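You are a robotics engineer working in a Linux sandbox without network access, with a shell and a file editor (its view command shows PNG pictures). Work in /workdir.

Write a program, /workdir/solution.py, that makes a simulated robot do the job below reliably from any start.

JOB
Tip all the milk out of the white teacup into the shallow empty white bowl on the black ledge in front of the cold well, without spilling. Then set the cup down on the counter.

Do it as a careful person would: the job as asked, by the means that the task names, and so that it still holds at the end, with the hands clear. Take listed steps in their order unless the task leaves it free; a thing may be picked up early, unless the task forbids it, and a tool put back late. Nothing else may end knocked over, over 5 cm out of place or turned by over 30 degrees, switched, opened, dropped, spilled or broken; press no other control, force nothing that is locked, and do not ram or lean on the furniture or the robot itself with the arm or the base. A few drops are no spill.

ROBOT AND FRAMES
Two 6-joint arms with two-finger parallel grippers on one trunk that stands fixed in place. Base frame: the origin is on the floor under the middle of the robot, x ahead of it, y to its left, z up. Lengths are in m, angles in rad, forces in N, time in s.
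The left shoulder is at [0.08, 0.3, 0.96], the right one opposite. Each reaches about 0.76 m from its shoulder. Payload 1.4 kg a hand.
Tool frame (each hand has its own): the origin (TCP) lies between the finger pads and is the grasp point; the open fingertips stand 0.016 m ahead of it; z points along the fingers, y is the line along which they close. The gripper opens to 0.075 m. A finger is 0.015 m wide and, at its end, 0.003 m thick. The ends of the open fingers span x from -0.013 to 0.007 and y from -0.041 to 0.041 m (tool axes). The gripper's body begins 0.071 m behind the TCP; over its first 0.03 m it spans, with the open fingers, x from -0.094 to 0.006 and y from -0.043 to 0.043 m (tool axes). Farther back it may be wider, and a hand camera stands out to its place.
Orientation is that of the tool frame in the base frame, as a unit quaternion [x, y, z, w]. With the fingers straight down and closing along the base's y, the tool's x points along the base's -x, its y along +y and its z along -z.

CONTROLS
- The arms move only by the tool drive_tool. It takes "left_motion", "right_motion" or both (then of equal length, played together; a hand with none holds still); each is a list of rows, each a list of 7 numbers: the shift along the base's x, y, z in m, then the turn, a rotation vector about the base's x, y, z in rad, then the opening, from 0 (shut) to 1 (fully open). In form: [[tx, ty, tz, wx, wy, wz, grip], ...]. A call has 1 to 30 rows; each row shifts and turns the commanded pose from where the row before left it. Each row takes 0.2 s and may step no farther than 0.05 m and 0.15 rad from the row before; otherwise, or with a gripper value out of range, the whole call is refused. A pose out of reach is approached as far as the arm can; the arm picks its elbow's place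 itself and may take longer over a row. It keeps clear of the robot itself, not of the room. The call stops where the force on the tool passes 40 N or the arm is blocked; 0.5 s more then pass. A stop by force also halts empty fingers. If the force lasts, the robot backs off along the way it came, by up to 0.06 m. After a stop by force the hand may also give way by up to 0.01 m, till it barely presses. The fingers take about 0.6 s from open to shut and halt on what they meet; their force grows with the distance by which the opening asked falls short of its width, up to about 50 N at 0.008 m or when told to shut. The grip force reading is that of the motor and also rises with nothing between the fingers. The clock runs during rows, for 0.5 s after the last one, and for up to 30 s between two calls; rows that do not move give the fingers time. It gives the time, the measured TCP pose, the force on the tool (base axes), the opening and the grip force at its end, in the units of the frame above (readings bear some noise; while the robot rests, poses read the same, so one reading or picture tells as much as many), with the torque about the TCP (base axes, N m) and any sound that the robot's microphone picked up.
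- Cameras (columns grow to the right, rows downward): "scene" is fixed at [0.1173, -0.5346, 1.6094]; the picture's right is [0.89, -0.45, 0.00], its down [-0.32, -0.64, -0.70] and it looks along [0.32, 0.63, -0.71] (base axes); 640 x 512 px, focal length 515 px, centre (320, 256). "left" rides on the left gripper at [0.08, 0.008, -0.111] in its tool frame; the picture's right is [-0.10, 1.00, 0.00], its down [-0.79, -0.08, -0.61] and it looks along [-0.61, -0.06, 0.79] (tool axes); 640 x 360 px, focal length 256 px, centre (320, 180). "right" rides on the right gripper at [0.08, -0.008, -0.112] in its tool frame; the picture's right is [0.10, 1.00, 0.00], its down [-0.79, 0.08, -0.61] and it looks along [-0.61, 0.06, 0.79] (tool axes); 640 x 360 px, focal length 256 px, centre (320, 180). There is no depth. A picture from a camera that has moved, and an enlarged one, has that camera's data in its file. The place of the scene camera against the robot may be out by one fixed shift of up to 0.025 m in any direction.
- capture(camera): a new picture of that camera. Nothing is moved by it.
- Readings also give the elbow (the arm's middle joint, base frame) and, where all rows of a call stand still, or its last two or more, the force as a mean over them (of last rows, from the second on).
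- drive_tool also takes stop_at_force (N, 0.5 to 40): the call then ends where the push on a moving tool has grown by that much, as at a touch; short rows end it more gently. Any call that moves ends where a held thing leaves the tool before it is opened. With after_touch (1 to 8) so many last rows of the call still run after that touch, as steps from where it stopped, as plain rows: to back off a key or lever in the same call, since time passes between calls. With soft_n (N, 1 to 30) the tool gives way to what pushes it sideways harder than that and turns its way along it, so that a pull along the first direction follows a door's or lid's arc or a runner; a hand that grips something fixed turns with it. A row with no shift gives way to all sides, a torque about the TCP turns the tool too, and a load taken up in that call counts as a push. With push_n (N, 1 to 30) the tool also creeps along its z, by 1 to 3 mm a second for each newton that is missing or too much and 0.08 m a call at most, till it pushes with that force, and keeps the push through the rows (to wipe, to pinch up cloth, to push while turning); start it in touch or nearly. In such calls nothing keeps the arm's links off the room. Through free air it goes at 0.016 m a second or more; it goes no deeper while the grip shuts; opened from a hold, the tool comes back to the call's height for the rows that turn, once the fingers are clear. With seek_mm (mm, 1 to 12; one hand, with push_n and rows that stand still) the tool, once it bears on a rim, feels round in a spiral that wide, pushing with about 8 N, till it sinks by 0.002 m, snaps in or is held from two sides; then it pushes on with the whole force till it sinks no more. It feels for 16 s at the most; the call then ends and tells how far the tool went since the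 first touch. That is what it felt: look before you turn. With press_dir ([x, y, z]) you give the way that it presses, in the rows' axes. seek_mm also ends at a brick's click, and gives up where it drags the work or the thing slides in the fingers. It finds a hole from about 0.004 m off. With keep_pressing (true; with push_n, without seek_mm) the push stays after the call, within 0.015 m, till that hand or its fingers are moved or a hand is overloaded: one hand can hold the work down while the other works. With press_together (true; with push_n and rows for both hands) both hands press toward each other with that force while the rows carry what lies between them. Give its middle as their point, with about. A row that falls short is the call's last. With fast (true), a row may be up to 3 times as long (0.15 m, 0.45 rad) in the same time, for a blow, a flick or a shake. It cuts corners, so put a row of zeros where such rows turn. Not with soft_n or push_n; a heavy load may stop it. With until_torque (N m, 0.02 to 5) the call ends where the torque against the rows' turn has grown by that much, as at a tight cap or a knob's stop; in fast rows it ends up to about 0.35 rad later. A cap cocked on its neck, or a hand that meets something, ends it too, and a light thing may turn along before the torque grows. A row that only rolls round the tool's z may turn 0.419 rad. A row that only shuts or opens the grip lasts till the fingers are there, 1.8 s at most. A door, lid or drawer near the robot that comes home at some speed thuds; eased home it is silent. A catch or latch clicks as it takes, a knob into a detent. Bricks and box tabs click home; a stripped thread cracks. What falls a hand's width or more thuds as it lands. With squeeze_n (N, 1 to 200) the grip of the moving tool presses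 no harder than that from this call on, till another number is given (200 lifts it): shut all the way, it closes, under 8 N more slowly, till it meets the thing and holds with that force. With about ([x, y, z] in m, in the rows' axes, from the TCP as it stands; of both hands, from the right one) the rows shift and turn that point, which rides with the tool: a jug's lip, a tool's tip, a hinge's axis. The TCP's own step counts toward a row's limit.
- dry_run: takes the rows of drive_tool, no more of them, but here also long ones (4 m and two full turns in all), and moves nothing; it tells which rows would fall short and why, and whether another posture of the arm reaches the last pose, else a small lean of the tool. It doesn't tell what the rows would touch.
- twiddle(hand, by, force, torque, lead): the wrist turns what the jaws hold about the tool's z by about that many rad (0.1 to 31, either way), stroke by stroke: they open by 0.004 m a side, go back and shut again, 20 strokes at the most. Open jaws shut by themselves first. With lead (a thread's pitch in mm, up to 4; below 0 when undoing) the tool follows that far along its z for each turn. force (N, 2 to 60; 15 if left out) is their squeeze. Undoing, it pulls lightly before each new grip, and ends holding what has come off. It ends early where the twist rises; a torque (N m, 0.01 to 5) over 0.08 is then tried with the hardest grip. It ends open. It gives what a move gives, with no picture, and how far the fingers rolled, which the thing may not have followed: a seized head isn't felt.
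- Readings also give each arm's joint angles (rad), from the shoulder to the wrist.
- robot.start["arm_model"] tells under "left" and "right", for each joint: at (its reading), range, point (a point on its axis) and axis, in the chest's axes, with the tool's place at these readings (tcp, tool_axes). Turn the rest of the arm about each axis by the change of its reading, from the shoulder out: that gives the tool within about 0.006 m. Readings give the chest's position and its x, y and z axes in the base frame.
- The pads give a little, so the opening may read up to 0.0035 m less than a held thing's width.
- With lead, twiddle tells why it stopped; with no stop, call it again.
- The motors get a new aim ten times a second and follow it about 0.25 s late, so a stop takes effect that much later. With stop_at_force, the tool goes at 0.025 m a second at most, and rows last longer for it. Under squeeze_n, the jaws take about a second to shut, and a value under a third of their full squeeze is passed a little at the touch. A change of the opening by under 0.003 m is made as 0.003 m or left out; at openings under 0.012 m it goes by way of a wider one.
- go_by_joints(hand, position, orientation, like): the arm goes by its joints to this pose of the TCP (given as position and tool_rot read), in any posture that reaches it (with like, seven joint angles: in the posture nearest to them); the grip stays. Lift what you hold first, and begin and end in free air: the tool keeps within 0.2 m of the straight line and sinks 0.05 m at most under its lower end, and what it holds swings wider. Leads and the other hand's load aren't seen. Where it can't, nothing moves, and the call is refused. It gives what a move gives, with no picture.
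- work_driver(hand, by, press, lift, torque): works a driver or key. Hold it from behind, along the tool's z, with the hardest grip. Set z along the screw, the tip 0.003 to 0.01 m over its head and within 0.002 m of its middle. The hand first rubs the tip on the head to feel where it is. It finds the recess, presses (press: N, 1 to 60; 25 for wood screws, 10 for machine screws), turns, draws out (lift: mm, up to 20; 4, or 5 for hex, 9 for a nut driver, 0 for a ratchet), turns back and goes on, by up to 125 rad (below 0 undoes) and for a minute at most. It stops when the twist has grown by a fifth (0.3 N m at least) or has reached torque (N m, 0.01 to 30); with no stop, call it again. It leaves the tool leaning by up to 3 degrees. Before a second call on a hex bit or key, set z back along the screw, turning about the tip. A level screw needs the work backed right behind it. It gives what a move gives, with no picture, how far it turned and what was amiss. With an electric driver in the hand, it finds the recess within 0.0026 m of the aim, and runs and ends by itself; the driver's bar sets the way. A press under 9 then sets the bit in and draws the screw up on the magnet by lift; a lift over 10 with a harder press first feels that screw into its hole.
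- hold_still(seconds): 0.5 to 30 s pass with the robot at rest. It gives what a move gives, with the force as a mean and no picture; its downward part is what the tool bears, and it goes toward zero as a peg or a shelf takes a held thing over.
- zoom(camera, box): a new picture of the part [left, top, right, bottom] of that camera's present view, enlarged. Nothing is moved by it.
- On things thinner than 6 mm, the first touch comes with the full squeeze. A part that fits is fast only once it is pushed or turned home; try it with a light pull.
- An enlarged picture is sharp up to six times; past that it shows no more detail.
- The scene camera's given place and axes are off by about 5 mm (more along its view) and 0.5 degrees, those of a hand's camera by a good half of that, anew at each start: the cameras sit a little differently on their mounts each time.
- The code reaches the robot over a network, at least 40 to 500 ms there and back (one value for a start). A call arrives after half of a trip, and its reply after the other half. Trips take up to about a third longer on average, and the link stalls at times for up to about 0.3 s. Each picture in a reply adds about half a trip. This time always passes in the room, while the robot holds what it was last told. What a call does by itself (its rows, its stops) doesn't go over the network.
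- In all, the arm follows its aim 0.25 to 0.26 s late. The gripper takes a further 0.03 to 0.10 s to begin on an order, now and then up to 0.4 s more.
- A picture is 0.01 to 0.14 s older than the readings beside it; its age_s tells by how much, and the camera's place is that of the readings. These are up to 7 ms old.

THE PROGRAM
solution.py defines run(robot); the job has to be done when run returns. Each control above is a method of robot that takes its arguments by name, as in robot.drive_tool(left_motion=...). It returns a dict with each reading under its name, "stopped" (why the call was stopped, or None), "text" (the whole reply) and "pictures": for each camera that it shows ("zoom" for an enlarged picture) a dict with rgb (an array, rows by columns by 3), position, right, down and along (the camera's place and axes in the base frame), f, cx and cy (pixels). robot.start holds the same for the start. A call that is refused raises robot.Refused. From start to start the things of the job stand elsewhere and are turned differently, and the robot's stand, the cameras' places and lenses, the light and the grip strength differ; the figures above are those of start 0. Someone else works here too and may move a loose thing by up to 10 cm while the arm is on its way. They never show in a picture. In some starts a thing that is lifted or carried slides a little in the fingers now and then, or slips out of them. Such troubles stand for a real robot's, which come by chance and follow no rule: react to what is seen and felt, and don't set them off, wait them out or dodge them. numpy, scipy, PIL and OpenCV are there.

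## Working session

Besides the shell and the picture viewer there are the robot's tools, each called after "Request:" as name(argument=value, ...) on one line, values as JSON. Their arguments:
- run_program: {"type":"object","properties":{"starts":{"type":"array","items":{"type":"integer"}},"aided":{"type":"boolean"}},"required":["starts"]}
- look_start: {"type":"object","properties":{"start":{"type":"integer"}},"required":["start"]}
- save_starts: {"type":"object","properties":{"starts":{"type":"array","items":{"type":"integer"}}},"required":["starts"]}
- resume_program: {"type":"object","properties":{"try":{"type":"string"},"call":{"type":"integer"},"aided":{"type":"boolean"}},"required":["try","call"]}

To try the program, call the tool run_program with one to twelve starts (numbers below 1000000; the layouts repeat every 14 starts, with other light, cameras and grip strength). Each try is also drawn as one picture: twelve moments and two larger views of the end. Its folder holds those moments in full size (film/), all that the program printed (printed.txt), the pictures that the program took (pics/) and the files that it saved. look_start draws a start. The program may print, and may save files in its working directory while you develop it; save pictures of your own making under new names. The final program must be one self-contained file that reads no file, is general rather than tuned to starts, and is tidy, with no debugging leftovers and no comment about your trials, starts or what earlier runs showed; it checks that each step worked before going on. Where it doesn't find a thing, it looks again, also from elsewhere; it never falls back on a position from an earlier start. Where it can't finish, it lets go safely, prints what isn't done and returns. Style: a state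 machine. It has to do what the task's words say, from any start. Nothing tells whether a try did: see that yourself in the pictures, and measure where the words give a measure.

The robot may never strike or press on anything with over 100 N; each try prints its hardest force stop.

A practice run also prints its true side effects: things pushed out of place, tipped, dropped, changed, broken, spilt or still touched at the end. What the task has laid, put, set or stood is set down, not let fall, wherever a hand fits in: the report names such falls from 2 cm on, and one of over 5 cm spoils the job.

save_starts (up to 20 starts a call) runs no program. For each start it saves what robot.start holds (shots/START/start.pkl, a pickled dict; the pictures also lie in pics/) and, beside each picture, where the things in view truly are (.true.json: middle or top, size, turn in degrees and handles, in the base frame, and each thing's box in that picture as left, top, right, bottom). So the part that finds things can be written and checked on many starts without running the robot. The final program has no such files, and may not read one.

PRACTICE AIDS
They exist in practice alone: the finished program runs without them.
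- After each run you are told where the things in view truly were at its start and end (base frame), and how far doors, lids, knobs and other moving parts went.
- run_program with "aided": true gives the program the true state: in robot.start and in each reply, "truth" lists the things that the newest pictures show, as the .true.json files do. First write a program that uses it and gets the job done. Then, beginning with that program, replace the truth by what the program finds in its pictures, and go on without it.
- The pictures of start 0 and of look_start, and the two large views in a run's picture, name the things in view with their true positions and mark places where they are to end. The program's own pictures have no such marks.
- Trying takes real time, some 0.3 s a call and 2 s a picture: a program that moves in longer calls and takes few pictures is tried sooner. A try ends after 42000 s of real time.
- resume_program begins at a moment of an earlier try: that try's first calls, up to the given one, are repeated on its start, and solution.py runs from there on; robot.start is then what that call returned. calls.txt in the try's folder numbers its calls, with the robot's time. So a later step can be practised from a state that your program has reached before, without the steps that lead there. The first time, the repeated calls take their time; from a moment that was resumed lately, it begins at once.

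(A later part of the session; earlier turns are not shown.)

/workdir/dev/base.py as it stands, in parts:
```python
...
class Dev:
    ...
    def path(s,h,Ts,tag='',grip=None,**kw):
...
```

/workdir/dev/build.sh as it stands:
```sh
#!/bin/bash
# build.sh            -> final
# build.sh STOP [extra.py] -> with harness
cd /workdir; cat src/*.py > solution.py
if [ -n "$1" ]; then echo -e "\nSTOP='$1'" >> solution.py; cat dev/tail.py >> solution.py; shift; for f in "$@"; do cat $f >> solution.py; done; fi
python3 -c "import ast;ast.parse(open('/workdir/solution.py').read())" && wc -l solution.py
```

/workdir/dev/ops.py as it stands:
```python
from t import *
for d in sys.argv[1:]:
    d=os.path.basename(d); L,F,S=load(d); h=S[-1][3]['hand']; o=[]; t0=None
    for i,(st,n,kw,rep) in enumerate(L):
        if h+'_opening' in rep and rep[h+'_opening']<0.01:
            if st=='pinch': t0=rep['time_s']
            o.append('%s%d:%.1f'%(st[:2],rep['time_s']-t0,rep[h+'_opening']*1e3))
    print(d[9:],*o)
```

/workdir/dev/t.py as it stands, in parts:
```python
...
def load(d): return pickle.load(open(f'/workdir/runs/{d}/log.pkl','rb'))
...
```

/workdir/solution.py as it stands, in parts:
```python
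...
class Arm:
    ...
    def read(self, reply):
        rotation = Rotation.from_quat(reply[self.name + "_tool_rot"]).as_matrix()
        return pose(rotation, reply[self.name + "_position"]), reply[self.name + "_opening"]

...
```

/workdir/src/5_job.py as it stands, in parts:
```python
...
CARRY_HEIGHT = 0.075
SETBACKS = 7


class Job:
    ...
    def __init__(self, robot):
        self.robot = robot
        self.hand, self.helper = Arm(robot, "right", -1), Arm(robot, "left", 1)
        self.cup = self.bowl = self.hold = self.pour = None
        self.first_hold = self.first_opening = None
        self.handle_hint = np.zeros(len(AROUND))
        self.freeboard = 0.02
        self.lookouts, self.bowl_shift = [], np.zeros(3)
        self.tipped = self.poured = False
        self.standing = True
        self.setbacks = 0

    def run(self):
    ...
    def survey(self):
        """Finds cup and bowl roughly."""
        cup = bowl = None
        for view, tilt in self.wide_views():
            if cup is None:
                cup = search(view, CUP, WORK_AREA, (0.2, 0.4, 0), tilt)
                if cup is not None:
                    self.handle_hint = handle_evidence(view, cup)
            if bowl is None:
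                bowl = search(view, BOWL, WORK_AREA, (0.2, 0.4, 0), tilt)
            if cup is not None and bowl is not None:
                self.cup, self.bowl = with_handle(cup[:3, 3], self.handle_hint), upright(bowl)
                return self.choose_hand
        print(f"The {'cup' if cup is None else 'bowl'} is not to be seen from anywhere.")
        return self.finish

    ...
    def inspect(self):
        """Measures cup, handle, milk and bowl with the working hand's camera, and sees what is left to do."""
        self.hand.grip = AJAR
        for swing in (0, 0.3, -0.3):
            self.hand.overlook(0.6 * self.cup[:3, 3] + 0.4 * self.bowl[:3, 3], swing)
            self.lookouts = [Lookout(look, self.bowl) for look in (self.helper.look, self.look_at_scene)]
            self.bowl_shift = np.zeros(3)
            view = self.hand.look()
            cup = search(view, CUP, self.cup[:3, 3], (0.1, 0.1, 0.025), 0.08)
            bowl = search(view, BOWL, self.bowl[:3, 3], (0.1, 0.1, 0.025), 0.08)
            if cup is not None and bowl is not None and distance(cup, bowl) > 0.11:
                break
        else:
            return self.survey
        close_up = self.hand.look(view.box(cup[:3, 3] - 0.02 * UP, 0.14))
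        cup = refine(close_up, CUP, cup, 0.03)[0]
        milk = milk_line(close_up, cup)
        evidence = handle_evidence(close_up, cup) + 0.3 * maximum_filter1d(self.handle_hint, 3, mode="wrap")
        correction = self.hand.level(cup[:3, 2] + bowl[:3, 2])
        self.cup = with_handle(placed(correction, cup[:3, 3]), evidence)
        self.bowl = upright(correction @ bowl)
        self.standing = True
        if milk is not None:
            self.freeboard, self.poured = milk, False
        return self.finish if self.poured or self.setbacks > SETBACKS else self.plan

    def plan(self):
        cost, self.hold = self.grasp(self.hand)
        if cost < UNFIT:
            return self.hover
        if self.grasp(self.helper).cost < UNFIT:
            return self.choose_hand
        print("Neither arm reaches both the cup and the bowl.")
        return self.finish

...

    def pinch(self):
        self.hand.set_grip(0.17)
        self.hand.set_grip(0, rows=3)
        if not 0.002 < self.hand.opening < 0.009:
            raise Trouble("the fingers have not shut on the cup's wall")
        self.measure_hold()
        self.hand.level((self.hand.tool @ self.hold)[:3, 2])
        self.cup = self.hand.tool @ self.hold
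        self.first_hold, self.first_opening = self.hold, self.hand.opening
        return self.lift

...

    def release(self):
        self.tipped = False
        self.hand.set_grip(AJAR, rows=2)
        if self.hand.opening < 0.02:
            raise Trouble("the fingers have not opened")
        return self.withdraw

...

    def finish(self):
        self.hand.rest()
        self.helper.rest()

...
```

```bash
cd /workdir/dev; python3 ops.py ../runs/014*; python3 pour.py 014_start52 39 53; python3 summ.py ../runs/014*; cat ../runs/014_start52/printed.txt; cat ../runs/014_start52/calls.txt | tail -40
```

```text
48 pi0:6.2 li3:5.9 li7:5.0 ca13:5.0 ca17:5.0 po21:5.0 ti30:4.5 dr34:4.5 dr37:4.5 ri43:4.8 br48:4.5 se52:4.5 se54:4.5 se56:4.5 se58:4.5
50 pi0:7.0 li2:7.0 li5:7.0 ca9:7.0 ca11:7.0 po14:7.0 ti20:6.7 dr24:6.7 dr26:6.7 ri31:6.7 br34:6.7 se37:6.7 se38:6.7 se39:6.7 se41:6.7
52 pi0:8.8 li2:8.6 li5:8.6 ca8:0.0
53 pi0:6.5 li2:6.5 li4:6.5 ca9:6.5 ca13:6.5 ca15:6.5 po18:6.5 ti24:6.2 dr27:6.2 dr30:6.2 ri35:6.2 br39:6.2 br43:6.2 se45:6.2 se47:6.2 se48:6.2
    39 l bowl [-13  29 -12] [-2.6 -3.3] a0.82 v1.00
40 strad 47.6 n 6 miss [ 0  0 -3] [0 0 0] str 0.0 op 30.4 F [-4  0  0] cup [596 -66 932] 0 bowl [636 107 951]
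41 strad 48.8 n 3 miss [ 0  1 -3] [0 0 0] str 0.0 op 30.4 F [-4 -1  0] cup [596 -66 932] 0 bowl [636 107 951]
42 strad 49.9 n 3 miss [ 0  1 -3] [0 0 0] str 0.0 op 30.4 F [-3 -1 -1] cup [596 -66 932] 0 bowl [636 107 951]
    43 r cup hold [-7.7 43.   1.5] axis [-61.6   7.7 -27.2] tilt 1 depth -11.8 a0.87 v0.81
44 pinch 51.1 n 1 miss [1 1 2] [0 0 0] str 0.0 op 12.4 F [1 0 0] cup [589 -69 932] 0 bowl [636 107 951]
45 pinch 52.5 n 3 miss [0 0 0] [0 0 0] str 0.0 op 8.8 F [0 0 0] cup [589 -69 933] 1 bowl [636 107 951]
    46 r cup hold [-3.9 39.5 -4. ] axis [-62.    6.5 -27.1] tilt 0 depth -9.8 a0.82 v0.75
47 lift 54.9 n 8 miss [-10  -4 -40] [-2  6  0] str 0.0 op 8.6 F [ 1  0 -6] cup [577 -74 936] 6 bowl [636 107 951]
    48 r cup hold [-3.6 39.5 -3.9] axis [-61.7   6.4 -27.5] tilt 6 depth -9.4 a0.95 v0.75
49 lift 57.9 n 11 miss [ 4 -1  1] [0 0 0] str 0.0 op 8.6 F [-1  0 -6] cup [ 593  -69 1006] 0 bowl [636 107 951]
    50 r cup hold [-3.2 39.1 -4.2] axis [-61.7   6.4 -27.4] tilt 0 depth -9.1 a0.82 v0.75
51 carry 61.2 n 12 miss [ 10 -15  25] [ 4 -1 -1] str 0.0 op 0.0 F [ 0  0 -1] cup [714  34 929] 59 bowl [636 108 951]
52 relea 62.4 n 2 miss [0 0 0] [0 0 0] str 0.0 op 30.1 F [-1  0 -1] cup [714  34 929] 59 bowl [636 108 951]
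53 withd 64.1 n 6 miss [ 1  2 -5] [0 1 0] str 0.0 op 30.1 F [4 2 0] cup [714  34 929] 59 bowl [636 108 951]
48 r pi -6.3/55/6.2 g60 h3 | li -4.7/54/5.9 | li -2.4/50/5.0 | ai -3.1/51/5.0 | po -4.0/51/5.0 | ti -0.3/44/4.5 | dr -0.5/43/4.5 | br 0.1/40/4.5
      aim 3,4,2>5,6,4 a0.95 v0.38 | tip 5,6,4>7,9,2 a0.90 v0.42
50 r pi -8.5/55/7.0 g59 h3 | li -8.7/54/7.0 | li -8.2/54/7.0 | ai -8.4/53/7.0 | po -8.5/53/7.0 | ti -8.5/54/6.7 | dr -7.5/56/6.7 | br -8.1/55/6.7
      aim -10,17,0>-5,3,8 a0.94 v0.67 | tip -5,3,8>1,1,13 a1.00 v0.19
52 r pi -9.8/63/8.8 g57 h12 | li -9.4/62/8.6 | li -9.1/62/8.6
      
53 r pi -6.7/55/6.5 g54 h0 | li -7.1/54/6.5 | li -6.5/55/6.5 | ai -6.6/55/6.5 | po -6.7/55/6.5 | ti -6.0/57/6.2 | dr -6.2/57/6.2 | br -6.6/55/6.2
      aim -5,7,3>2,-6,3 a0.66 v0.64 | tip 2,-6,3>5,9,7 a0.67 v0.78
fake cup [ 0.05891668 -0.03924508  0.        ]
fake bowl [-0.07161835  0.04094115  0.        ]
  ! 51 carry ['stopped in row 10 (right hand): the held thing left the tool; the commanded pose is now the measured one']
Setback in carry: the right arm was stopped (stopped in row 10 (right hand): the held thing left the tool; the commanded pose is now the measured one).
The cup is not to be seen from anywhere.
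Not done: the milk is not all in the bowl and the cup is not seen standing on the counter.
surv0 choo1 insp7 plan14 hove14 stra20 with25 insp26 plan33 hove33 stra39 pinc43 lift46 carr50 rele51 with52 insp53 surv71 fini89
52 62.4 s drive_tool
53 64.1 s drive_tool
54 66.3 s drive_tool
55 66.4 s capture
56 66.5 s zoom
57 67.3 s capture
58 67.5 s zoom
59 68.3 s capture
60 71.2 s drive_tool
61 71.2 s capture
62 71.3 s zoom
63 72.1 s capture
64 72.2 s zoom
65 73.1 s capture
66 76.6 s drive_tool
67 76.7 s capture
68 76.8 s zoom
69 77.7 s capture
70 77.8 s zoom
71 78.7 s capture
72 80.1 s capture
73 85.6 s drive_tool
74 87.2 s drive_tool
75 87.2 s capture
76 91.3 s drive_tool
77 91.3 s capture
78 94.5 s drive_tool
79 94.6 s capture
80 97.5 s drive_tool
81 97.5 s capture
82 101.8 s drive_tool
83 103.9 s drive_tool
84 104.0 s capture
85 107.1 s drive_tool
86 107.1 s capture
87 109.9 s drive_tool
88 110.0 s capture
89 114.2 s drive_tool
90 116.8 s drive_tool
91 119.3 s drive_tool
```

```bash
cd /workdir; ls runs/014_start52 runs/014_start52/film; ls runs/014_start52/pics | head -60; cat dev/pour.py; cat dev/tail.py
```

```text
runs/014_start52:
calls.txt
film
film.png
log.pkl
pics
printed.txt
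solution.py

runs/014_start52/film:
00_0s.png
01_8s.png
02_18s.png
03_35s.png
04_43s.png
05_55s.png
06_66s.png
07_72s.png
08_80s.png
09_95s.png
10_107s.png
11_119s.png
000_left.json
000_left.png
000_right.json
000_right.png
000_scene.json
000_scene.png
001_scene.json
001_scene.png
009_zoom.json
009_zoom.png
011_left.json
011_left.png
012_zoom.json
012_zoom.png
013_scene.json
013_scene.png
014_zoom.json
014_zoom.png
015_right.json
015_right.png
016_zoom.json
016_zoom.png
018_right.json
018_right.png
019_zoom.json
019_zoom.png
022_right.json
022_right.png
023_zoom.json
023_zoom.png
029_right.json
029_right.png
033_left.json
033_left.png
034_zoom.json
034_zoom.png
035_scene.json
035_scene.png
036_zoom.json
036_zoom.png
037_right.json
037_right.png
038_zoom.json
038_zoom.png
040_right.json
040_right.png
041_zoom.json
041_zoom.png
044_right.json
044_right.png
045_zoom.json
045_zoom.png
050_right.json
050_right.png
053_right.json
053_right.png
056_right.json
056_right.png
058_right.json
058_right.png
from t import *
d=os.path.basename(sys.argv[1]); L,F,S=load(d); lo=int(sys.argv[2]) if len(sys.argv)>2 else [s[1] for s in S if s[0]=='pinch'][0]; hi=int(sys.argv[3]) if len(sys.argv)>3 else 999
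h=S[-1][3]['hand']; side=1 if h=='left' else -1
rd=lambda r: pose(Rotation.from_quat(r[h+'_tool_rot']).as_matrix(),r[h+'_position'])
I=lambda v: np.rint(v).astype(int)
prev=None
for i,(st,n,kw,rep) in enumerate(L):
    if n=='drive_tool' and h+'_motion' in kw and lo<=i<=hi:
        rows=np.array(kw[h+'_motion']); C=prev.copy()
        for r in rows: C=pose(turn(r[3:6])@C[:3,:3],C[:3,3]+r[:3])
        T=rd(rep); tf=trueframes(rep.get('truth'))
        print(i,st[:5],rep['time_s'],'n',len(rows),'miss',I((T[:3,3]-C[:3,3])*1e3),I(turn_between(C,T)/DEG),'str %.1f'%strain(side,T),'op %.1f'%(rep[h+'_opening']*1e3),'F',I(np.array(rep[h+'_wrist_force'])),*(['cup',I(np.array(tf['centre'])*1e3),tf['tilt']] if 'cup' in tf else []),*(['bowl',I(tf['bowl'][:3,3]*1e3)] if 'bowl' in tf else []))
    if h+'_position' in rep: prev=rd(rep)
    for f in F:
        if f['idx']==i and lo<=i<=hi:
            T=f['res']; o=['   ',i,cam(L,i)[0],f['ves']]
            if T is None: o+=['NONE']
            else:
                _,ag,vis=refine(fitview(L,f),VES[f['ves']],T,0.01); tf=truth_at(L,i)
                if f['ves']=='cup': H=inv(f['tool'])@T; o+=['hold',H[:3,3]*1e3,'axis',np.arcsin(H[:3,2])/DEG,'tilt %.0f'%(tilt_of(T)/DEG),'depth %.1f'%(inv(H)[2,3]*1e3)]
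                else: o+=[I((T[:3,3]-(tf['bowl'][:3,3] if 'bowl' in tf else 0))*1e3),T[:2,2]/DEG]
                o+=['a%.2f v%.2f'%(ag,vis)]
            print(*o)
ims=fitsheet(d,lambda L,f:cam(L,f['idx'])==h and lo<=f['idx']<=hi)
ims+=[(gam(pic(L,i)['rgb'])[::(1 if cam(L,i)=='scene' else -1),::(1 if cam(L,i)=='scene' else -1)],'end') for i in range(len(L)) if L[i][0]=='finish' and L[i][1]=='zoom' and i<=hi]
sheet(ims[:12],3,'/tmp/s.png',560,315)


# ---- development harness
import pickle, time as _time, traceback
_LOG=[]; _FITS=[]; _NOW={'state':'start'}
class _Proxy:
    def __init__(s,r): s._r=r; s.start=r.start; s.Refused=r.Refused; _LOG.append(('start','start',{},r.start))
    def __getattr__(s,n):
        def f(**kw):
            rep=getattr(s._r,n)(**kw); _LOG.append((_NOW['state'],n,kw,rep))
            if 'time_s' in rep: _NOW['t']=rep['time_s']
            ex=[l[:160] for l in rep['text'].split('\n') if any(w in l for w in('reach','sound','heard','slid','slip','left the'))]
            if ex: print('  !',len(_LOG)-1,_NOW['state'],ex)
            return rep
        return f
_vi=View.__init__
def _vinit(s,p):
    _vi(s,p); s.idx=len(_LOG)-1
View.__init__=_vinit
def _spy(fn):
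    def g(view,ves,*a):
        t=_time.process_time(); r=fn(view,ves,*a)
        _FITS.append(dict(kind=fn.__name__,state=_NOW['state'],idx=view.idx,frame=view.frame,hidden=np.packbits(view.hidden),ves='cup' if ves is CUP else 'bowl',args=a,res=r,tool=_NOW['job'].hand.tool,dt=_time.process_time()-t))
        return r
    return g
search=_spy(search); track=_spy(track)
_STATES=[]
def _wrap(name):
    fn=getattr(Job,name)
    def g(self):
        _NOW['state']=name; _NOW['job']=self
        _STATES.append((name,len(_LOG)-1,_NOW.get('t',0),dict(cup=self.cup,bowl=self.bowl,hold=self.hold,pour=self.pour and tuple(self.pour),hand=self.hand.name,tool=self.hand.tool,skew=self.hand.skew,shift=self.hand.camera_shift,camera=self.hand.camera)))
        if name==STOP:
            self.hand.glide([shifted(self.hand.tool,0.05*UP)],BRISK); return self.finish
        r=HOOK(self,name) if 'HOOK' in globals() else None
        return r or fn(self)
    g.__name__=name; setattr(Job,name,g)
for _n in 'survey choose_hand inspect plan hover straddle pinch lift carry aim poise tip drain right_cup bring_back set_down release withdraw finish'.split(): _wrap(_n)
_run=run
def run(robot):
    try: _run(_Proxy(robot))
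    except Exception: print(traceback.format_exc()[-900:])
    finally:
        print(' '.join(f'{n[:4]}{i}' for n,i,t,_ in _STATES))
        pickle.dump((_LOG,_FITS,_STATES),open('log.pkl','wb'))
```

```bash
cd /workdir/dev; python3 pour.py 014_start52 39 58 >/dev/null; python3 - <<'E'
from t import *
L,F,S=load('014_start52')
for i in (45,47,49,51,52):
    print(i,L[i][1]); print(np.round(np.array(L[i][2].get('right_motion')),4)); print(L[i][3]['text'][:900]); print([t for t in L[i][3].get('truth',[]) if 'cup' in str(t)[:60] or 'bowl' in str(t)[:60]])
E
```

```text
45 drive_tool
[[0. 0. 0. 0. 0. 0. 0.]
 [0. 0. 0. 0. 0. 0. 0.]
 [0. 0. 0. 0. 0. 0. 0.]]
time_s: 52.5
left_position: [0.3797, 0.4809, 1.1239]
left_tool_rot: [0.21, 0.847, -0.113, 0.476]
left_wrist_force: [0.0, -4.2, -3.8]
left_mean force: [-1.05, -3.92, -2.77]
left_ft_torque: [0.04, 0.04, 0.05]
left_opening: 0.0751
left_grip_force: 0.1
left_joint angles: [-0.833, 0.133, 0.0, 1.293, 1.314, 0.602, -1.103]
left_elbow: [0.0969, 0.341, 1.2219]
right_position: [0.608, -0.1135, 0.956]
right_tool_rot: [-0.096, 0.848, 0.169, 0.494]
right_wrist_force: [-0.5, -0.4, 0.1]
right_mean force: [-1.12, -0.45, 0.51]
right_ft_torque: [-0.05, 0.06, 0.02]
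right_opening: 0.0088
right_grip_force: 57.2
right_joint angles: [0.276, 0.515, 0.0, 1.642, -0.11, 1.422, 0.141]
right_elbow: [0.204, -0.2592, 1.1902]
right joints allow a turn about the tool's z of: [1.92, -2.094]
chest position: [-0.0001, 0.0002, 0.96]
chest axes: [[1.0, 0.0, 0.0001], [0.0, 1.0, 0.0], [-0.0001, 0.0, 1.0]]
[{'name': 'teacup', 'centre': [0.589, -0.069, 0.933], 'size': [0.112, 0.086, 0.062], 'yaw': 91.0, 'tilt': 1, 'foot_top_z': [0.901, 0.965], 'handles': [[0.588, -0.017, 0.943]]}, {'name': 'spare bowl', 'centre': [0.636, 0.107, 0.926], 'size': [0.147, 0.145, 0.05], 'yaw': 104.0, 'tilt': 0, 'foot_top_z': [0.901, 0.951]}, {'name': 'cream cheese bowl', 'centre': [0.815, -0.072, 0.792], 'size': [0.147, 0.145, 0.05], 'yaw': -88.0, 'tilt': 0, 'foot_top_z': [0.767, 0.817]}]
47 drive_tool
[[ 0.  0.  0.  0.  0.  0.  0.]
 [ 0.  0.  0.  0.  0.  0.  0.]
 [ 0.  0.  0.  0.  0.  0.  0.]
 [ 0. -0.  0.  0.  0.  0.  0.]
 [ 0.  0.  0.  0.  0.  0.  0.]
 [ 0.  0.  0.  0.  0.  0.  0.]
 [ 0.  0.  0.  0.  0. -0.  0.]
 [ 0.  0.  0.  0.  0. -0.  0.]]
time_s: 54.9
left_position: [0.3797, 0.4809, 1.1239]
left_tool_rot: [0.21, 0.847, -0.113, 0.476]
left_wrist_force: [-0.6, -3.9, -2.4]
left_ft_torque: [0.02, 0.08, 0.03]
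left_opening: 0.0751
left_grip_force: 0.0
left_joint angles: [-0.833, 0.133, 0.0, 1.293, 1.314, 0.602, -1.103]
left_elbow: [0.0969, 0.341, 1.2219]
right_position: [0.5982, -0.1174, 0.9614]
right_tool_rot: [-0.093, 0.874, 0.159, 0.449]
right_wrist_force: [0.8, 0.1, -6.2]
right_ft_torque: [0.01, -0.06, -0.02]
right_opening: 0.0086
right_grip_force: 57.3
right_joint angles: [0.274, 0.51, 0.0, 1.548, 0.098, 1.428, 0.14]
right_elbow: [0.2031, -0.26, 1.19]
right joints allow a turn about the tool's z of: [1.92, -2.094]
chest position: [-0.0001, 0.0002, 0.96]
chest axes: [[1.0, 0.0, -0.0001], [0.0, 1.0, 0.0], [0.0001, 0.0, 1.0]]
[{'name': 'teacup', 'centre': [0.577, -0.074, 0.936], 'size': [0.112, 0.086, 0.062], 'yaw': 90.0, 'tilt': 6, 'foot_top_z': [0.9, 0.973], 'handles': [[0.578, -0.021, 0.945]]}, {'name': 'spare bowl', 'centre': [0.636, 0.107, 0.926], 'size': [0.147, 0.145, 0.05], 'yaw': 104.0, 'tilt': 0, 'foot_top_z': [0.901, 0.951]}, {'name': 'cream cheese bowl', 'centre': [0.815, -0.072, 0.792], 'size': [0.147, 0.145, 0.05], 'yaw': -88.0, 'tilt': 0, 'foot_top_z': [0.767, 0.817]}]
49 drive_tool
[[ 0.  0.  0.  0. -0.  0.  0.]
 [ 0.  0.  0.  0. -0.  0.  0.]
 [ 0.  0.  0.  0. -0.  0.  0.]
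 [ 0.  0.  0.  0. -0.  0.  0.]
 [ 0.  0.  0.  0. -0.  0.  0.]
 [ 0.  0.  0.  0. -0.  0.  0.]
 [ 0.  0.  0.  0. -0.  0.  0.]
 [ 0.  0.  0.  0. -0.  0.  0.]
 [ 0.  0.  0.  0. -0.  0.  0.]
 [ 0.  0.  0.  0. -0.  0.  0.]
 [ 0.  0.  0.  0. -0.  0.  0.]]
time_s: 57.9
left_position: [0.3797, 0.4809, 1.1239]
left_tool_rot: [0.21, 0.847, -0.113, 0.476]
left_wrist_force: [-1.3, -2.6, -2.4]
left_ft_torque: [0.05, 0.04, 0.04]
left_opening: 0.0751
left_grip_force: 0.1
left_joint angles: [-0.833, 0.133, 0.0, 1.293, 1.314, 0.602, -1.103]
left_elbow: [0.0969, 0.341, 1.2219]
right_position: [0.6118, -0.114, 1.032]
right_tool_rot: [-0.098, 0.849, 0.166, 0.492]
right_wrist_force: [-0.7, 0.0, -5.7]
right_ft_torque: [-0.07, -0.12, -0.02]
right_opening: 0.0086
right_grip_force: 57.3
right_joint angles: [0.274, 0.471, 0.0, 1.396, 0.188, 1.424, 0.133]
right_elbow: [0.194, -0.262, 1.1952]
right joints allow a turn about the tool's z of: [1.92, -2.094]
chest position: [-0.0001, 0.0002, 0.96]
chest axes: [[1.0, 0.0, 0.0], [0.0, 1.0, 0.0], [0.0, 0.0, 1.0]]
[{'name': 'teacup', 'centre': [0.593, -0.069, 1.006], 'size': [0.112, 0.086, 0.062], 'yaw': 91.0, 'tilt': 0, 'foot_top_z': [0.975, 1.037], 'handles': [[0.593, -0.017, 1.016]]}, {'name': 'spare bowl', 'centre': [0.636, 0.107, 0.926], 'size': [0.147, 0.145, 0.05], 'yaw': 104.0, 'tilt': 0, 'foot_top_z': [0.901, 0.951]}, {'name': 'cream cheese bowl', 'centre': [0.815, -0.072, 0.792], 'size': [0.147, 0.145, 0.05], 'yaw': -88.0, 'tilt': 0, 'foot_top_z': [0.767, 0.817]}]
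51 drive_tool
[[-0.  0. -0. -0. -0.  0.  0.]
 [-0.  0.  0. -0. -0.  0.  0.]
 [-0.  0.  0. -0. -0.  0.  0.]
 [-0.  0.  0. -0. -0.  0.  0.]
 [-0.  0.  0. -0. -0.  0.  0.]
 [-0.  0.  0. -0. -0.  0.  0.]
 [-0.  0.  0. -0. -0.  0.  0.]
 [-0.  0.  0. -0. -0.  0.  0.]
 [-0.  0.  0. -0. -0.  0.  0.]
 [-0.  0.  0. -0. -0.  0.  0.]
 [-0.  0.  0. -0. -0.  0.  0.]
 [-0.  0.  0. -0. -0.  0.  0.]]
time_s: 61.2
left_position: [0.3798, 0.4805, 1.1241]
left_tool_rot: [0.21, 0.847, -0.113, 0.476]
left_wrist_force: [-0.2, 0.6, 0.0]
left_ft_torque: [-0.01, -0.01, -0.03]
left_opening: 0.0751
left_grip_force: 0.1
left_joint angles: [-0.831, 0.133, 0.0, 1.293, 1.312, 0.602, -1.103]
left_elbow: [0.097, 0.3399, 1.222]
right_position: [0.5658, 0.0191, 1.0619]
right_tool_rot: [-0.253, 0.782, 0.182, 0.539]
right_wrist_force: [0.5, -0.1, -0.6]
right_ft_torque: [-0.02, -0.01, 0.05]
right_opening: 0.0
right_grip_force: 39.9
right_joint angles: [0.539, 0.459, 0.0, 1.388, 0.084, 1.477, -0.023]
right_elbow: [0.178, -0.23, 1.1971]
right joints allow a turn about the tool's z of: [2.094, -1.92]
chest position: [-0.0001, 0.0002, 0.96]
chest axes: [[1.0, 0.0, 0.0], [0.0, 1.0, 0.0], [0.0, 0.0, 1.0]]
stopped in row 10 (right hand): the held thing left the tool; the commanded pose is now the measured one
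[{'name': 'teacup', 'centre': [0.714, 0.034, 0.929], 'size': [0.112, 0.086, 0.062], 'yaw': 35.0, 'tilt': 59, 'foot_top_z': [0.853, 1.005], 'handles': [[0.755, 0.054, 0.902]]}, {'name': 'spare bowl', 'centre': [0.636, 0.108, 0.926], 'size': [0.147, 0.145, 0.05], 'yaw': 104.0, 'tilt': 0, 'foot_top_z': [0.901, 0.951]}]
52 drive_tool
[[0.  0.  0.  0.  0.  0.  0.4]
 [0.  0.  0.  0.  0.  0.  0.4]]
time_s: 62.4
left_position: [0.3798, 0.4805, 1.1241]
left_tool_rot: [0.21, 0.847, -0.113, 0.476]
left_wrist_force: [0.4, 0.5, 0.2]
left_mean force: [0.17, -0.47, -0.04]
left_ft_torque: [-0.01, -0.01, 0.04]
left_opening: 0.0751
left_grip_force: 0.0
left_joint angles: [-0.831, 0.133, 0.0, 1.293, 1.312, 0.602, -1.103]
left_elbow: [0.097, 0.3399, 1.222]
right_position: [0.5659, 0.0188, 1.062]
right_tool_rot: [-0.253, 0.782, 0.182, 0.54]
right_wrist_force: [-0.8, -0.1, -1.3]
right_mean force: [-0.96, -0.72, -0.89]
right_ft_torque: [0.04, -0.01, -0.01]
right_opening: 0.0301
right_grip_force: 0.1
right_joint angles: [0.538, 0.459, 0.0, 1.388, 0.084, 1.477, -0.023]
right_elbow: [0.178, -0.23, 1.1971]
right joints allow a turn about the tool's z of: [2.094, -1.92]
chest position: [-0.0001, 0.0002, 0.96]
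chest axes: [[1.0, 0.0, 0.0], [0.0, 1.0, 0.0], [0.0, 0.0, 1.0]]
[{'name': 'teacup', 'centre': [0.714, 0.034, 0.929], 'size': [0.112, 0.086, 0.062], 'yaw': 35.0, 'tilt': 59, 'foot_top_z': [0.853, 1.005], 'handles': [[0.755, 0.054, 0.902]]}, {'name': 'spare bowl', 'centre': [0.636, 0.108, 0.926], 'size': [0.147, 0.145, 0.05], 'yaw': 104.0, 'tilt': 0, 'foot_top_z': [0.901, 0.951]}]
```

View /tmp/s.png

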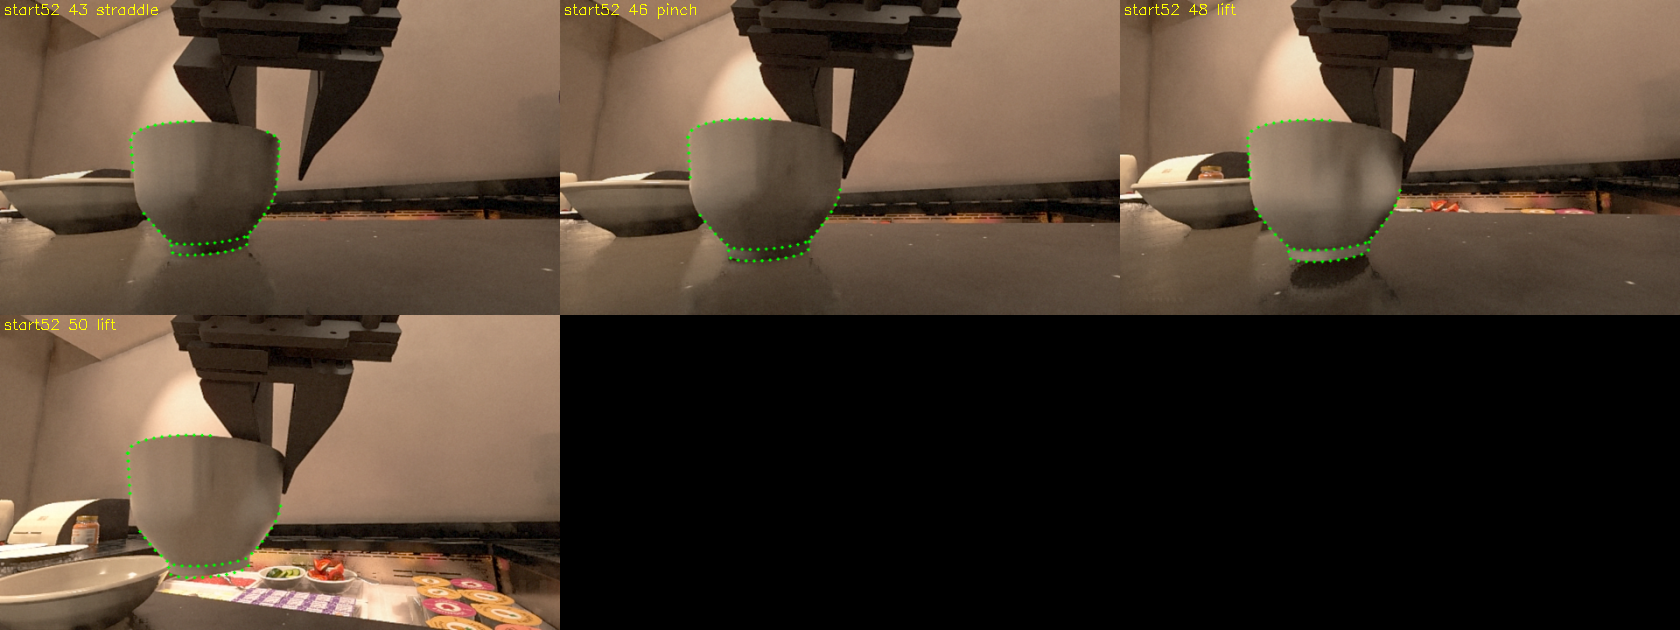

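```bash
cd /workdir/dev; sed -n 42,53p ../runs/014_start52/calls.txt; python3 - <<'E'
from t import *
L,F,S=load('014_start52')
rows=np.round(np.array(L[51][2]['right_motion']),5).tolist()
print(rows)
open('/workdir/solution.py','w').write(f'''
ROWS={rows}
def show(tag,r):
    c=[t for t in r.get("truth",[]) if t["name"]=="teacup"]
    print(tag,r["time_s"],r["right_position"],r["right_opening"],r["right_grip_force"],r["stopped"],[(t["centre"],t["tilt"]) for t in c])
def run(robot):
    show("start",robot.start)
    for k in range(0,12,3):
        r=robot.drive_tool(right_motion=ROWS[k:k+3]); show(k,r)
        if r["stopped"]: break
''')
E
```

```text
42 49.9 s drive_tool
43 50.0 s capture
44 51.1 s drive_tool
45 52.5 s drive_tool
46 52.5 s capture
47 54.9 s drive_tool
48 55.0 s capture
49 57.9 s drive_tool
50 58.0 s capture
51 61.2 s drive_tool
52 62.4 s drive_tool
53 64.1 s drive_tool
[[-0.0018, 0.00479, -2e-05, -0.00493, -0.00525, 0.00985, 0.0], [-0.00373, 0.00989, 0.00031, -0.01019, -0.01086, 0.02034, 0.0], [-0.00559, 0.01484, 0.00047, -0.01529, -0.01629, 0.03052, 0.0], [-0.00559, 0.01484, 0.00047, -0.01529, -0.01629, 0.03052, 0.0], [-0.00559, 0.01484, 0.00047, -0.01529, -0.01629, 0.03052, 0.0], [-0.00559, 0.01484, 0.00047, -0.01529, -0.01629, 0.03052, 0.0], [-0.00559, 0.01484, 0.00047, -0.01529, -0.01629, 0.03052, 0.0], [-0.00559, 0.01484, 0.00047, -0.01529, -0.01629, 0.03052, 0.0], [-0.00559, 0.01484, 0.00047, -0.01529, -0.01629, 0.03052, 0.0], [-0.00559, 0.01484, 0.00047, -0.01529, -0.01629, 0.03052, 0.0], [-0.00373, 0.00989, 0.00031, -0.01019, -0.01086, 0.02034, 0.0], [-0.00186, 0.00495, 0.00016, -0.0051, -0.00543, 0.01017, 0.0]]
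```

Request:
resume_program(try="014_start52", call=50, aided=true)

```text
start 52: the program ran to its end; ended at 62 s after 3 calls; force stops 0; side effects: teacup tipped; spilled 87 ml or g; something was spilt; picture: runs/015_start52/film.png
truly, at the start (base frame, m): teacup middle [0.596, -0.066, 0.932], turned 78.0 degrees; spare bowl middle [0.636, 0.107, 0.926], turned 104.0 degrees; fridge thermostat middle [0.443, -0.256, 0.791], turned to -25.0 degrees (shut -75.0, open 75.0); cold well thermostat middle [0.427, 0.264, 0.791], turned to -25.0 degrees (shut -75.0, open 75.0); cooling switch middle [0.432, 0.349, 0.794], turned to 10.0 degrees (shut -10.0, open 10.0); fridge switch middle [0.448, -0.17, 0.794], turned to 10.0 degrees (shut -10.0, open 10.0); foil lid middle [0.775, -0.101, 0.829], its own corners [[0.746, -0.106, 0.83], [0.785, -0.129, 0.837], [0.803, -0.096, 0.827], [0.765, -0.075, 0.821]], 100% lying open
truly, at the end (base frame, m): teacup middle [0.564, 0.026, 0.93], turned 138.0 degrees; spare bowl middle [0.637, 0.107, 0.926], turned 103.0 degrees; foil lid middle [0.791, -0.028, 0.827], its own corners [[0.77, -0.01, 0.82], [0.777, -0.054, 0.817], [0.812, -0.046, 0.833], [0.804, -0.004, 0.835]], 100% lying open; foil lid middle [0.793, -0.058, 0.833], its own corners [[0.769, -0.06, 0.817], [0.784, -0.076, 0.857], [0.817, -0.056, 0.848], [0.801, -0.041, 0.81]], 64% lying open; foil lid middle [0.775, -0.101, 0.829], its own corners [[0.746, -0.106, 0.83], [0.785, -0.129, 0.837], [0.803, -0.096, 0.827], [0.765, -0.075, 0.821]], 100% lying open; butter portion middle [0.806, 0.029, 0.815], turned -2.0 degrees; butter portion middle [0.798, 0.092, 0.821], turned -45.0 degrees; fridge switch middle [0.448, -0.17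, 0.794], turned to 10.0 degrees (shut -10.0, open 10.0); butter portion middle [0.79, 0.065, 0.802], turned 112.0 degrees; foil lid middle [0.804, -0.097, 0.829], its own corners [[0.794, -0.113, 0.851], [0.816, -0.074, 0.846], [0.815, -0.082, 0.807], [0.793, -0.119, 0.814]], 21% lying open; cream cheese portion middle [0.811, -0.101, 0.829], turned 59.0 degrees; butter portion middle [0.798, 0.129, 0.814], turned 111.0 degrees; cooling switch middle [0.432, 0.349, 0.794], turned to 10.0 degrees (shut -10.0, open 10.0); foil lid middle [0.832, -0.071, 0.827], its own corners [[0.835, -0.043, 0.826], [0.815, -0.075, 0.801], [0.83, -0.1, 0.828], [0.848, -0.068, 0.851]], 69% lying open; butter portion middle [0.809, 0.101, 0.807], turned 163.0 degrees; butter portion middle [0.827, 0.055, 0.809], turned 69.0 degrees
truly, parts that move: fridge thermostat turns from -75 (shut) to 75 (open) degrees: -25 at the start, -25 to -25 on the way, -25 at the end; cold well thermostat turns from -75 (shut) to 75 (open) degrees: -25 at the start, -25 to -25 on the way, -25 at the end; cooling switch turns from -10 (shut) to 10 (open) degrees: 10 at the start, 10 to 10 on the way, 10 at the end; fridge switch turns from -10 (shut) to 10 (open) degrees: 10 at the start, 10 to 10 on the way, 10 at the end
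start 58.0 [0.612, -0.1141, 1.0321] 0.0086 56.9 None [([0.593, -0.069, 1.006], 0)]
0 59.2 [0.6014, -0.0845, 1.0349] 0.0086 57.2 None [([0.581, -0.041, 1.007], 2)]
3 60.4 [0.5842, -0.0412, 1.0374] 0.0086 56.6 None [([0.561, -0.002, 1.007], 6)]
6 62.0 [0.5709, 0.0049, 1.0542] 0.0 39.5 stopped in row 3 (right hand): the held thing left the tool; the commanded pose is now the measured one [([0.564, 0.026, 0.93], 58)]
```

```bash
cd /workdir; python3 - <<'E'
s=open('solution.py').read()
s=s.replace("def show","ROWS=[[0,0,0]+r[3:] for r in ROWS]\ndef show")
open('solution.py','w').write(s)
E
```

```text
(no output)
```

Request:
resume_program(try="014_start52", call=50, aided=true)

```text
start 52: the program ran to its end; ended at 63 s after 4 calls; force stops 0; side effects: teacup is still touched; picture: runs/016_start52/film.png
truly, at the start (base frame, m): teacup middle [0.596, -0.066, 0.932], turned 78.0 degrees; spare bowl middle [0.636, 0.107, 0.926], turned 104.0 degrees; fridge thermostat middle [0.443, -0.256, 0.791], turned to -25.0 degrees (shut -75.0, open 75.0); cold well thermostat middle [0.427, 0.264, 0.791], turned to -25.0 degrees (shut -75.0, open 75.0); cooling switch middle [0.432, 0.349, 0.794], turned to 10.0 degrees (shut -10.0, open 10.0); fridge switch middle [0.448, -0.17, 0.794], turned to 10.0 degrees (shut -10.0, open 10.0); foil lid middle [0.775, -0.101, 0.829], its own corners [[0.746, -0.106, 0.83], [0.785, -0.129, 0.837], [0.803, -0.096, 0.827], [0.765, -0.075, 0.821]], 100% lying open
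truly, at the end (base frame, m): teacup middle [0.585, -0.075, 1.005], turned 108.0 degrees; spare bowl middle [0.636, 0.107, 0.926], turned 104.0 degrees; foil lid middle [0.775, -0.101, 0.829], its own corners [[0.746, -0.106, 0.83], [0.785, -0.129, 0.837], [0.803, -0.096, 0.827], [0.765, -0.075, 0.821]], 100% lying open; foil lid middle [0.793, -0.058, 0.833], its own corners [[0.769, -0.06, 0.817], [0.784, -0.076, 0.857], [0.817, -0.056, 0.848], [0.801, -0.041, 0.81]], 64% lying open; foil lid middle [0.804, -0.097, 0.829], its own corners [[0.794, -0.113, 0.851], [0.816, -0.074, 0.846], [0.815, -0.082, 0.807], [0.793, -0.119, 0.814]], 21% lying open; cream cheese portion middle [0.811, -0.101, 0.829], turned 59.0 degrees; foil lid middle [0.791, -0.028, 0.827], its own corners [[0.77, -0.01, 0.82], [0.777, -0.054, 0.817], [0.812, -0.046, 0.833], [0.804, -0.004, 0.835]], 100% lying open; fridge switch middle [0.448, -0.17, 0.794], turned to 10.0 degrees (shut -10.0, open 10.0); foil lid middle [0.825, -0.119, 0.823], its own corners [[0.803, -0.105, 0.81], [0.808, -0.141, 0.836], [0.847, -0.133, 0.835], [0.84, -0.098, 0.81]], 98% lying open; foil lid middle [0.832, -0.071, 0.827], its own corners [[0.835, -0.043, 0.826], [0.815, -0.075, 0.801], [0.83, -0.1, 0.828], [0.848, -0.068, 0.851]], 69% lying open; cream cheese bowl middle [0.815, -0.072, 0.792], turned -88.0 degrees; foil lid middle [0.84, -0.032, 0.82], its own corners [[0.811, -0.031, 0.82], [0.844, -0.06, 0.808], [0.869, -0.032, 0.821], [0.836, -0.006, 0.832]], 100% lying open; foil lid middle [0.86, -0.099, 0.828], its own corners [[0.866, -0.071, 0.823], [0.831, -0.1, 0.816], [0.855, -0.127, 0.833], [0.887, -0.098, 0.839]], 100% lying open; butter portion middle [0.806, 0.029, 0.815], turned -2.0 degrees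; cream cheese portion middle [0.84, -0.029, 0.813], turned -39.0 degrees; fridge thermostat middle [0.443, -0.256, 0.791], turned to -25.0 degrees (shut -75.0, open 75.0)
truly, parts that move: fridge thermostat turns from -75 (shut) to 75 (open) degrees: -25 at the start, -25 to -25 on the way, -25 at the end; cold well thermostat turns from -75 (shut) to 75 (open) degrees: -25 at the start, -25 to -25 on the way, -25 at the end; cooling switch turns from -10 (shut) to 10 (open) degrees: 10 at the start, 10 to 10 on the way, 10 at the end; fridge switch turns from -10 (shut) to 10 (open) degrees: 10 at the start, 10 to 10 on the way, 10 at the end
start 58.0 [0.6119, -0.1141, 1.0319] 0.0086 57.3 None [([0.593, -0.069, 1.006], 0)]
0 59.2 [0.6123, -0.113, 1.0335] 0.0086 57.2 None [([0.591, -0.068, 1.006], 2)]
3 60.4 [0.6128, -0.1122, 1.0363] 0.0086 56.9 None [([0.589, -0.07, 1.007], 5)]
6 61.5 [0.6126, -0.1125, 1.0374] 0.0086 57.0 None [([0.586, -0.073, 1.005], 9)]
9 62.7 [0.612, -0.1121, 1.0382] 0.0086 56.7 None [([0.585, -0.075, 1.005], 11)]
```

```bash
cd /workdir; python3 - <<'E'
s=open('solution.py').read()
s=s.replace("ROWS=[[0,0,0]+r[3:] for r in ROWS]\n","")
s=s.replace('    for k in','    show("sq",robot.drive_tool(right_motion=[[0]*7]*3,squeeze_n=22))\n    for k in')
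open('solution.py','w').write(s)
E
```

```text
(no output)
```

Request:
resume_program(try="014_start52", call=50, aided=true)

```text
start 52: the program ran to its end; ended at 63 s after 4 calls; force stops 0; side effects: teacup tipped; spilled 70 ml or g; something was spilt; picture: runs/017_start52/film.png
truly, at the start (base frame, m): teacup middle [0.596, -0.066, 0.932], turned 78.0 degrees; spare bowl middle [0.636, 0.107, 0.926], turned 104.0 degrees; fridge thermostat middle [0.443, -0.256, 0.791], turned to -25.0 degrees (shut -75.0, open 75.0); cold well thermostat middle [0.427, 0.264, 0.791], turned to -25.0 degrees (shut -75.0, open 75.0); cooling switch middle [0.432, 0.349, 0.794], turned to 10.0 degrees (shut -10.0, open 10.0); fridge switch middle [0.448, -0.17, 0.794], turned to 10.0 degrees (shut -10.0, open 10.0); foil lid middle [0.775, -0.101, 0.829], its own corners [[0.746, -0.106, 0.83], [0.785, -0.129, 0.837], [0.803, -0.096, 0.827], [0.765, -0.075, 0.821]], 100% lying open
truly, at the end (base frame, m): teacup middle [0.616, -0.074, 0.93], turned -94.0 degrees; spare bowl middle [0.636, 0.11, 0.926], turned 101.0 degrees; foil lid middle [0.791, -0.028, 0.827], its own corners [[0.77, -0.01, 0.82], [0.777, -0.054, 0.817], [0.812, -0.046, 0.833], [0.804, -0.004, 0.835]], 100% lying open; foil lid middle [0.793, -0.058, 0.832], its own corners [[0.769, -0.06, 0.817], [0.784, -0.075, 0.857], [0.817, -0.056, 0.848], [0.801, -0.041, 0.81]], 65% lying open; foil lid middle [0.775, -0.101, 0.829], its own corners [[0.746, -0.106, 0.83], [0.785, -0.129, 0.837], [0.803, -0.096, 0.827], [0.765, -0.075, 0.821]], 100% lying open; butter portion middle [0.806, 0.029, 0.815], turned -2.0 degrees; butter portion middle [0.798, 0.092,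 0.821], turned -45.0 degrees; foil lid middle [0.804, -0.097, 0.829], its own corners [[0.794, -0.113, 0.851], [0.816, -0.074, 0.846], [0.815, -0.082, 0.807], [0.793, -0.119, 0.814]], 21% lying open; cream cheese portion middle [0.811, -0.101, 0.829], turned 59.0 degrees; butter portion middle [0.798, 0.129, 0.814], turned 111.0 degrees; foil lid middle [0.832, -0.071, 0.827], its own corners [[0.835, -0.043, 0.826], [0.815, -0.075, 0.801], [0.83, -0.1, 0.828], [0.848, -0.067, 0.851]], 71% lying open; butter portion middle [0.809, 0.101, 0.807], turned 163.0 degrees; butter portion middle [0.827, 0.055, 0.809], turned 69.0 degrees; butter portion middle [0.834, 0.076, 0.822], turned -135.0 degrees; foil lid middle [0.84, -0.032, 0.82], its own corners [[0.811, -0.031, 0.82], [0.844, -0.06, 0.808], [0.869, -0.032, 0.821], [0.836, -0.006, 0.832]], 100% lying open; cream cheese portion middle [0.84, -0.029, 0.813], turned -39.0 degrees
truly, parts that move: fridge thermostat turns from -75 (shut) to 75 (open) degrees: -25 at the start, -25 to -25 on the way, -25 at the end; cold well thermostat turns from -75 (shut) to 75 (open) degrees: -25 at the start, -25 to -25 on the way, -25 at the end; cooling switch turns from -10 (shut) to 10 (open) degrees: 10 at the start, 10 to 10 on the way, 10 at the end; fridge switch turns from -10 (shut) to 10 (open) degrees: 10 at the start, 10 to 10 on the way, 10 at the end
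start 58.0 [0.6119, -0.1141, 1.0319] 0.0086 57.3 None [([0.593, -0.069, 1.006], 0)]
sq 59.2 [0.612, -0.114, 1.0319] 0.0088 23.5 None [([0.595, -0.07, 1.005], 1)]
0 60.4 [0.6019, -0.0854, 1.0349] 0.0088 23.4 None [([0.583, -0.043, 1.006], 4)]
3 61.5 [0.5851, -0.0418, 1.0368] 0.0088 23.5 None [([0.562, -0.001, 1.004], 7)]
6 63.5 [0.5724, 0.0058, 1.0586] 0.0 0.1 stopped in row 3 (right hand): the held thing left the tool; the commanded pose is now the measured one [([0.616, -0.074, 0.93], 58)]
```

```bash
cd /workdir; python3 - <<'E'
import sys; sys.path.append('dev'); from sub import sub
sub('src/5_job.py',
('SETBACKS = 7\n','SETBACKS = 7\nSURVEYS = 3\n'),
('        self.setbacks = 0\n','        self.setbacks = self.surveys = 0\n'),
('''        """Finds cup and bowl roughly."""
        cup = bowl = None
''','''        """Finds cup and bowl roughly."""
        self.surveys += 1
        cup = bowl = None
'''),
('''        print(f"The {'cup' if cup is None else 'bowl'} is not to be seen from anywhere.")''',
 '''        print(f"No upright {'cup' if cup is None else 'bowl'} is to be seen from anywhere.")'''),
('''        else:
            return self.survey
''','''        else:
            print("Cup and bowl are not seen standing side by side.")
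            return self.survey if self.surveys < SURVEYS else self.finish
'''),
('''    def plan(self):
''','''    def plan(self):
        """Picks the grasp, or hands the job to the other arm if only that one can do it."""
'''),
('''    def pinch(self):
''','''    def pinch(self):
        """Shuts the fingers on the cup's wall and notes how it sits in them."""
'''),
('''    def release(self):
''','''    def release(self):
        """Opens the fingers just enough to clear the cup's wall."""
'''),
('''    def finish(self):
''','''    def finish(self):
        """Takes both hands clear of the counter."""
'''),
)
E
dev/build.sh; python3 -m pyflakes solution.py; python3 -m pycodestyle --max-line-length=120 solution.py | head; awk 'length>120' solution.py; wc -l solution.py; python3 - <<'E'
import re,collections
s=open('/workdir/solution.py').read()
c=collections.Counter(re.findall(r'[A-Za-z_]\w*',re.sub(r'""".*?"""|#[^\n]*','',s,flags=re.S)))
names=set(re.findall(r'def (\w+)|^(\w+) =|class (\w+)',s,flags=re.M))
print([n for t in names for n in t if n and c[n]<2])
E
grep -n -B3 -A2 '^# -----' solution.py | head -50
```

```text
1029 solution.py
                   for r, d in [(43, 9), (51, 9), (58, 11.5), (64, 16.5), (66.5, 22.5), (64.5, 30), (58.5, 36), (50, 40),
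1029 solution.py
[]
20-DEG = np.pi / 180
21-
22-
23:# ---------------------------------------------------------------- geometry
24-
25-def turn(vector):
--
73-def upright(frame):
74-    return pose(turn(np.cross(frame[:3, 2], UP)) @ frame[:3, :3], frame[:3, 3])
75-
76:# ---------------------------------------------------------------- vision
77-
78-class View:
--
399-    return [*fingers, np.array([*product([-0.096, 0.008], [-0.045, 0.045], [-0.06, -0.11])])]
400-
401-
402:# ---------------------------------------------------------------- planning
403-# side is 1 for the left arm and -1 for the right. The cup's x axis points to its handle.
404-# A hold is the cup's pose in the tool frame.
--
531-                for along, spin in product(np.linspace(-0.16, 0.16, 17), np.linspace(-0.5, 0.5, 5))), key=cost)
532-
533-
534:# ---------------------------------------------------------------- the robot
535-
536-Pace = namedtuple("Pace", "speed spin")
--
685-        return (now * (before @ axis) / (now @ axis) - before) * [1, 1, 0]
686-
687-
688:# ---------------------------------------------------------------- the job
689-
690-WORK_AREA = np.array([0.55, 0.0, 0.955])
python3.13: No module named pyflakes
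python3.13: No module named pycodestyle
```

```bash
cd /workdir; python3 - <<'E'
import sys; sys.path.append('dev'); from sub import sub
sub('src/2_vision.py',
('''(58.5, 36), (50, 40),
                                (39, 44)]''','''(58.5, 36),
                                (50, 40), (39, 44)]'''))
s=open('src/2_vision.py').read(); open('src/2_vision.py','w').write('\n'+s)
E
dev/build.sh; awk 'length>120' solution.py; sed -n 72,79p solution.py; python3 -c "import solution; print('ok')"; grep -c -i -E 'truth|pickle|open\(' solution.py
```

```text
1030 solution.py

def upright(frame):
    return pose(turn(np.cross(frame[:3, 2], UP)) @ frame[:3, :3], frame[:3, 3])


# ---------------------------------------------------------------- vision

class View:
ok
0
```

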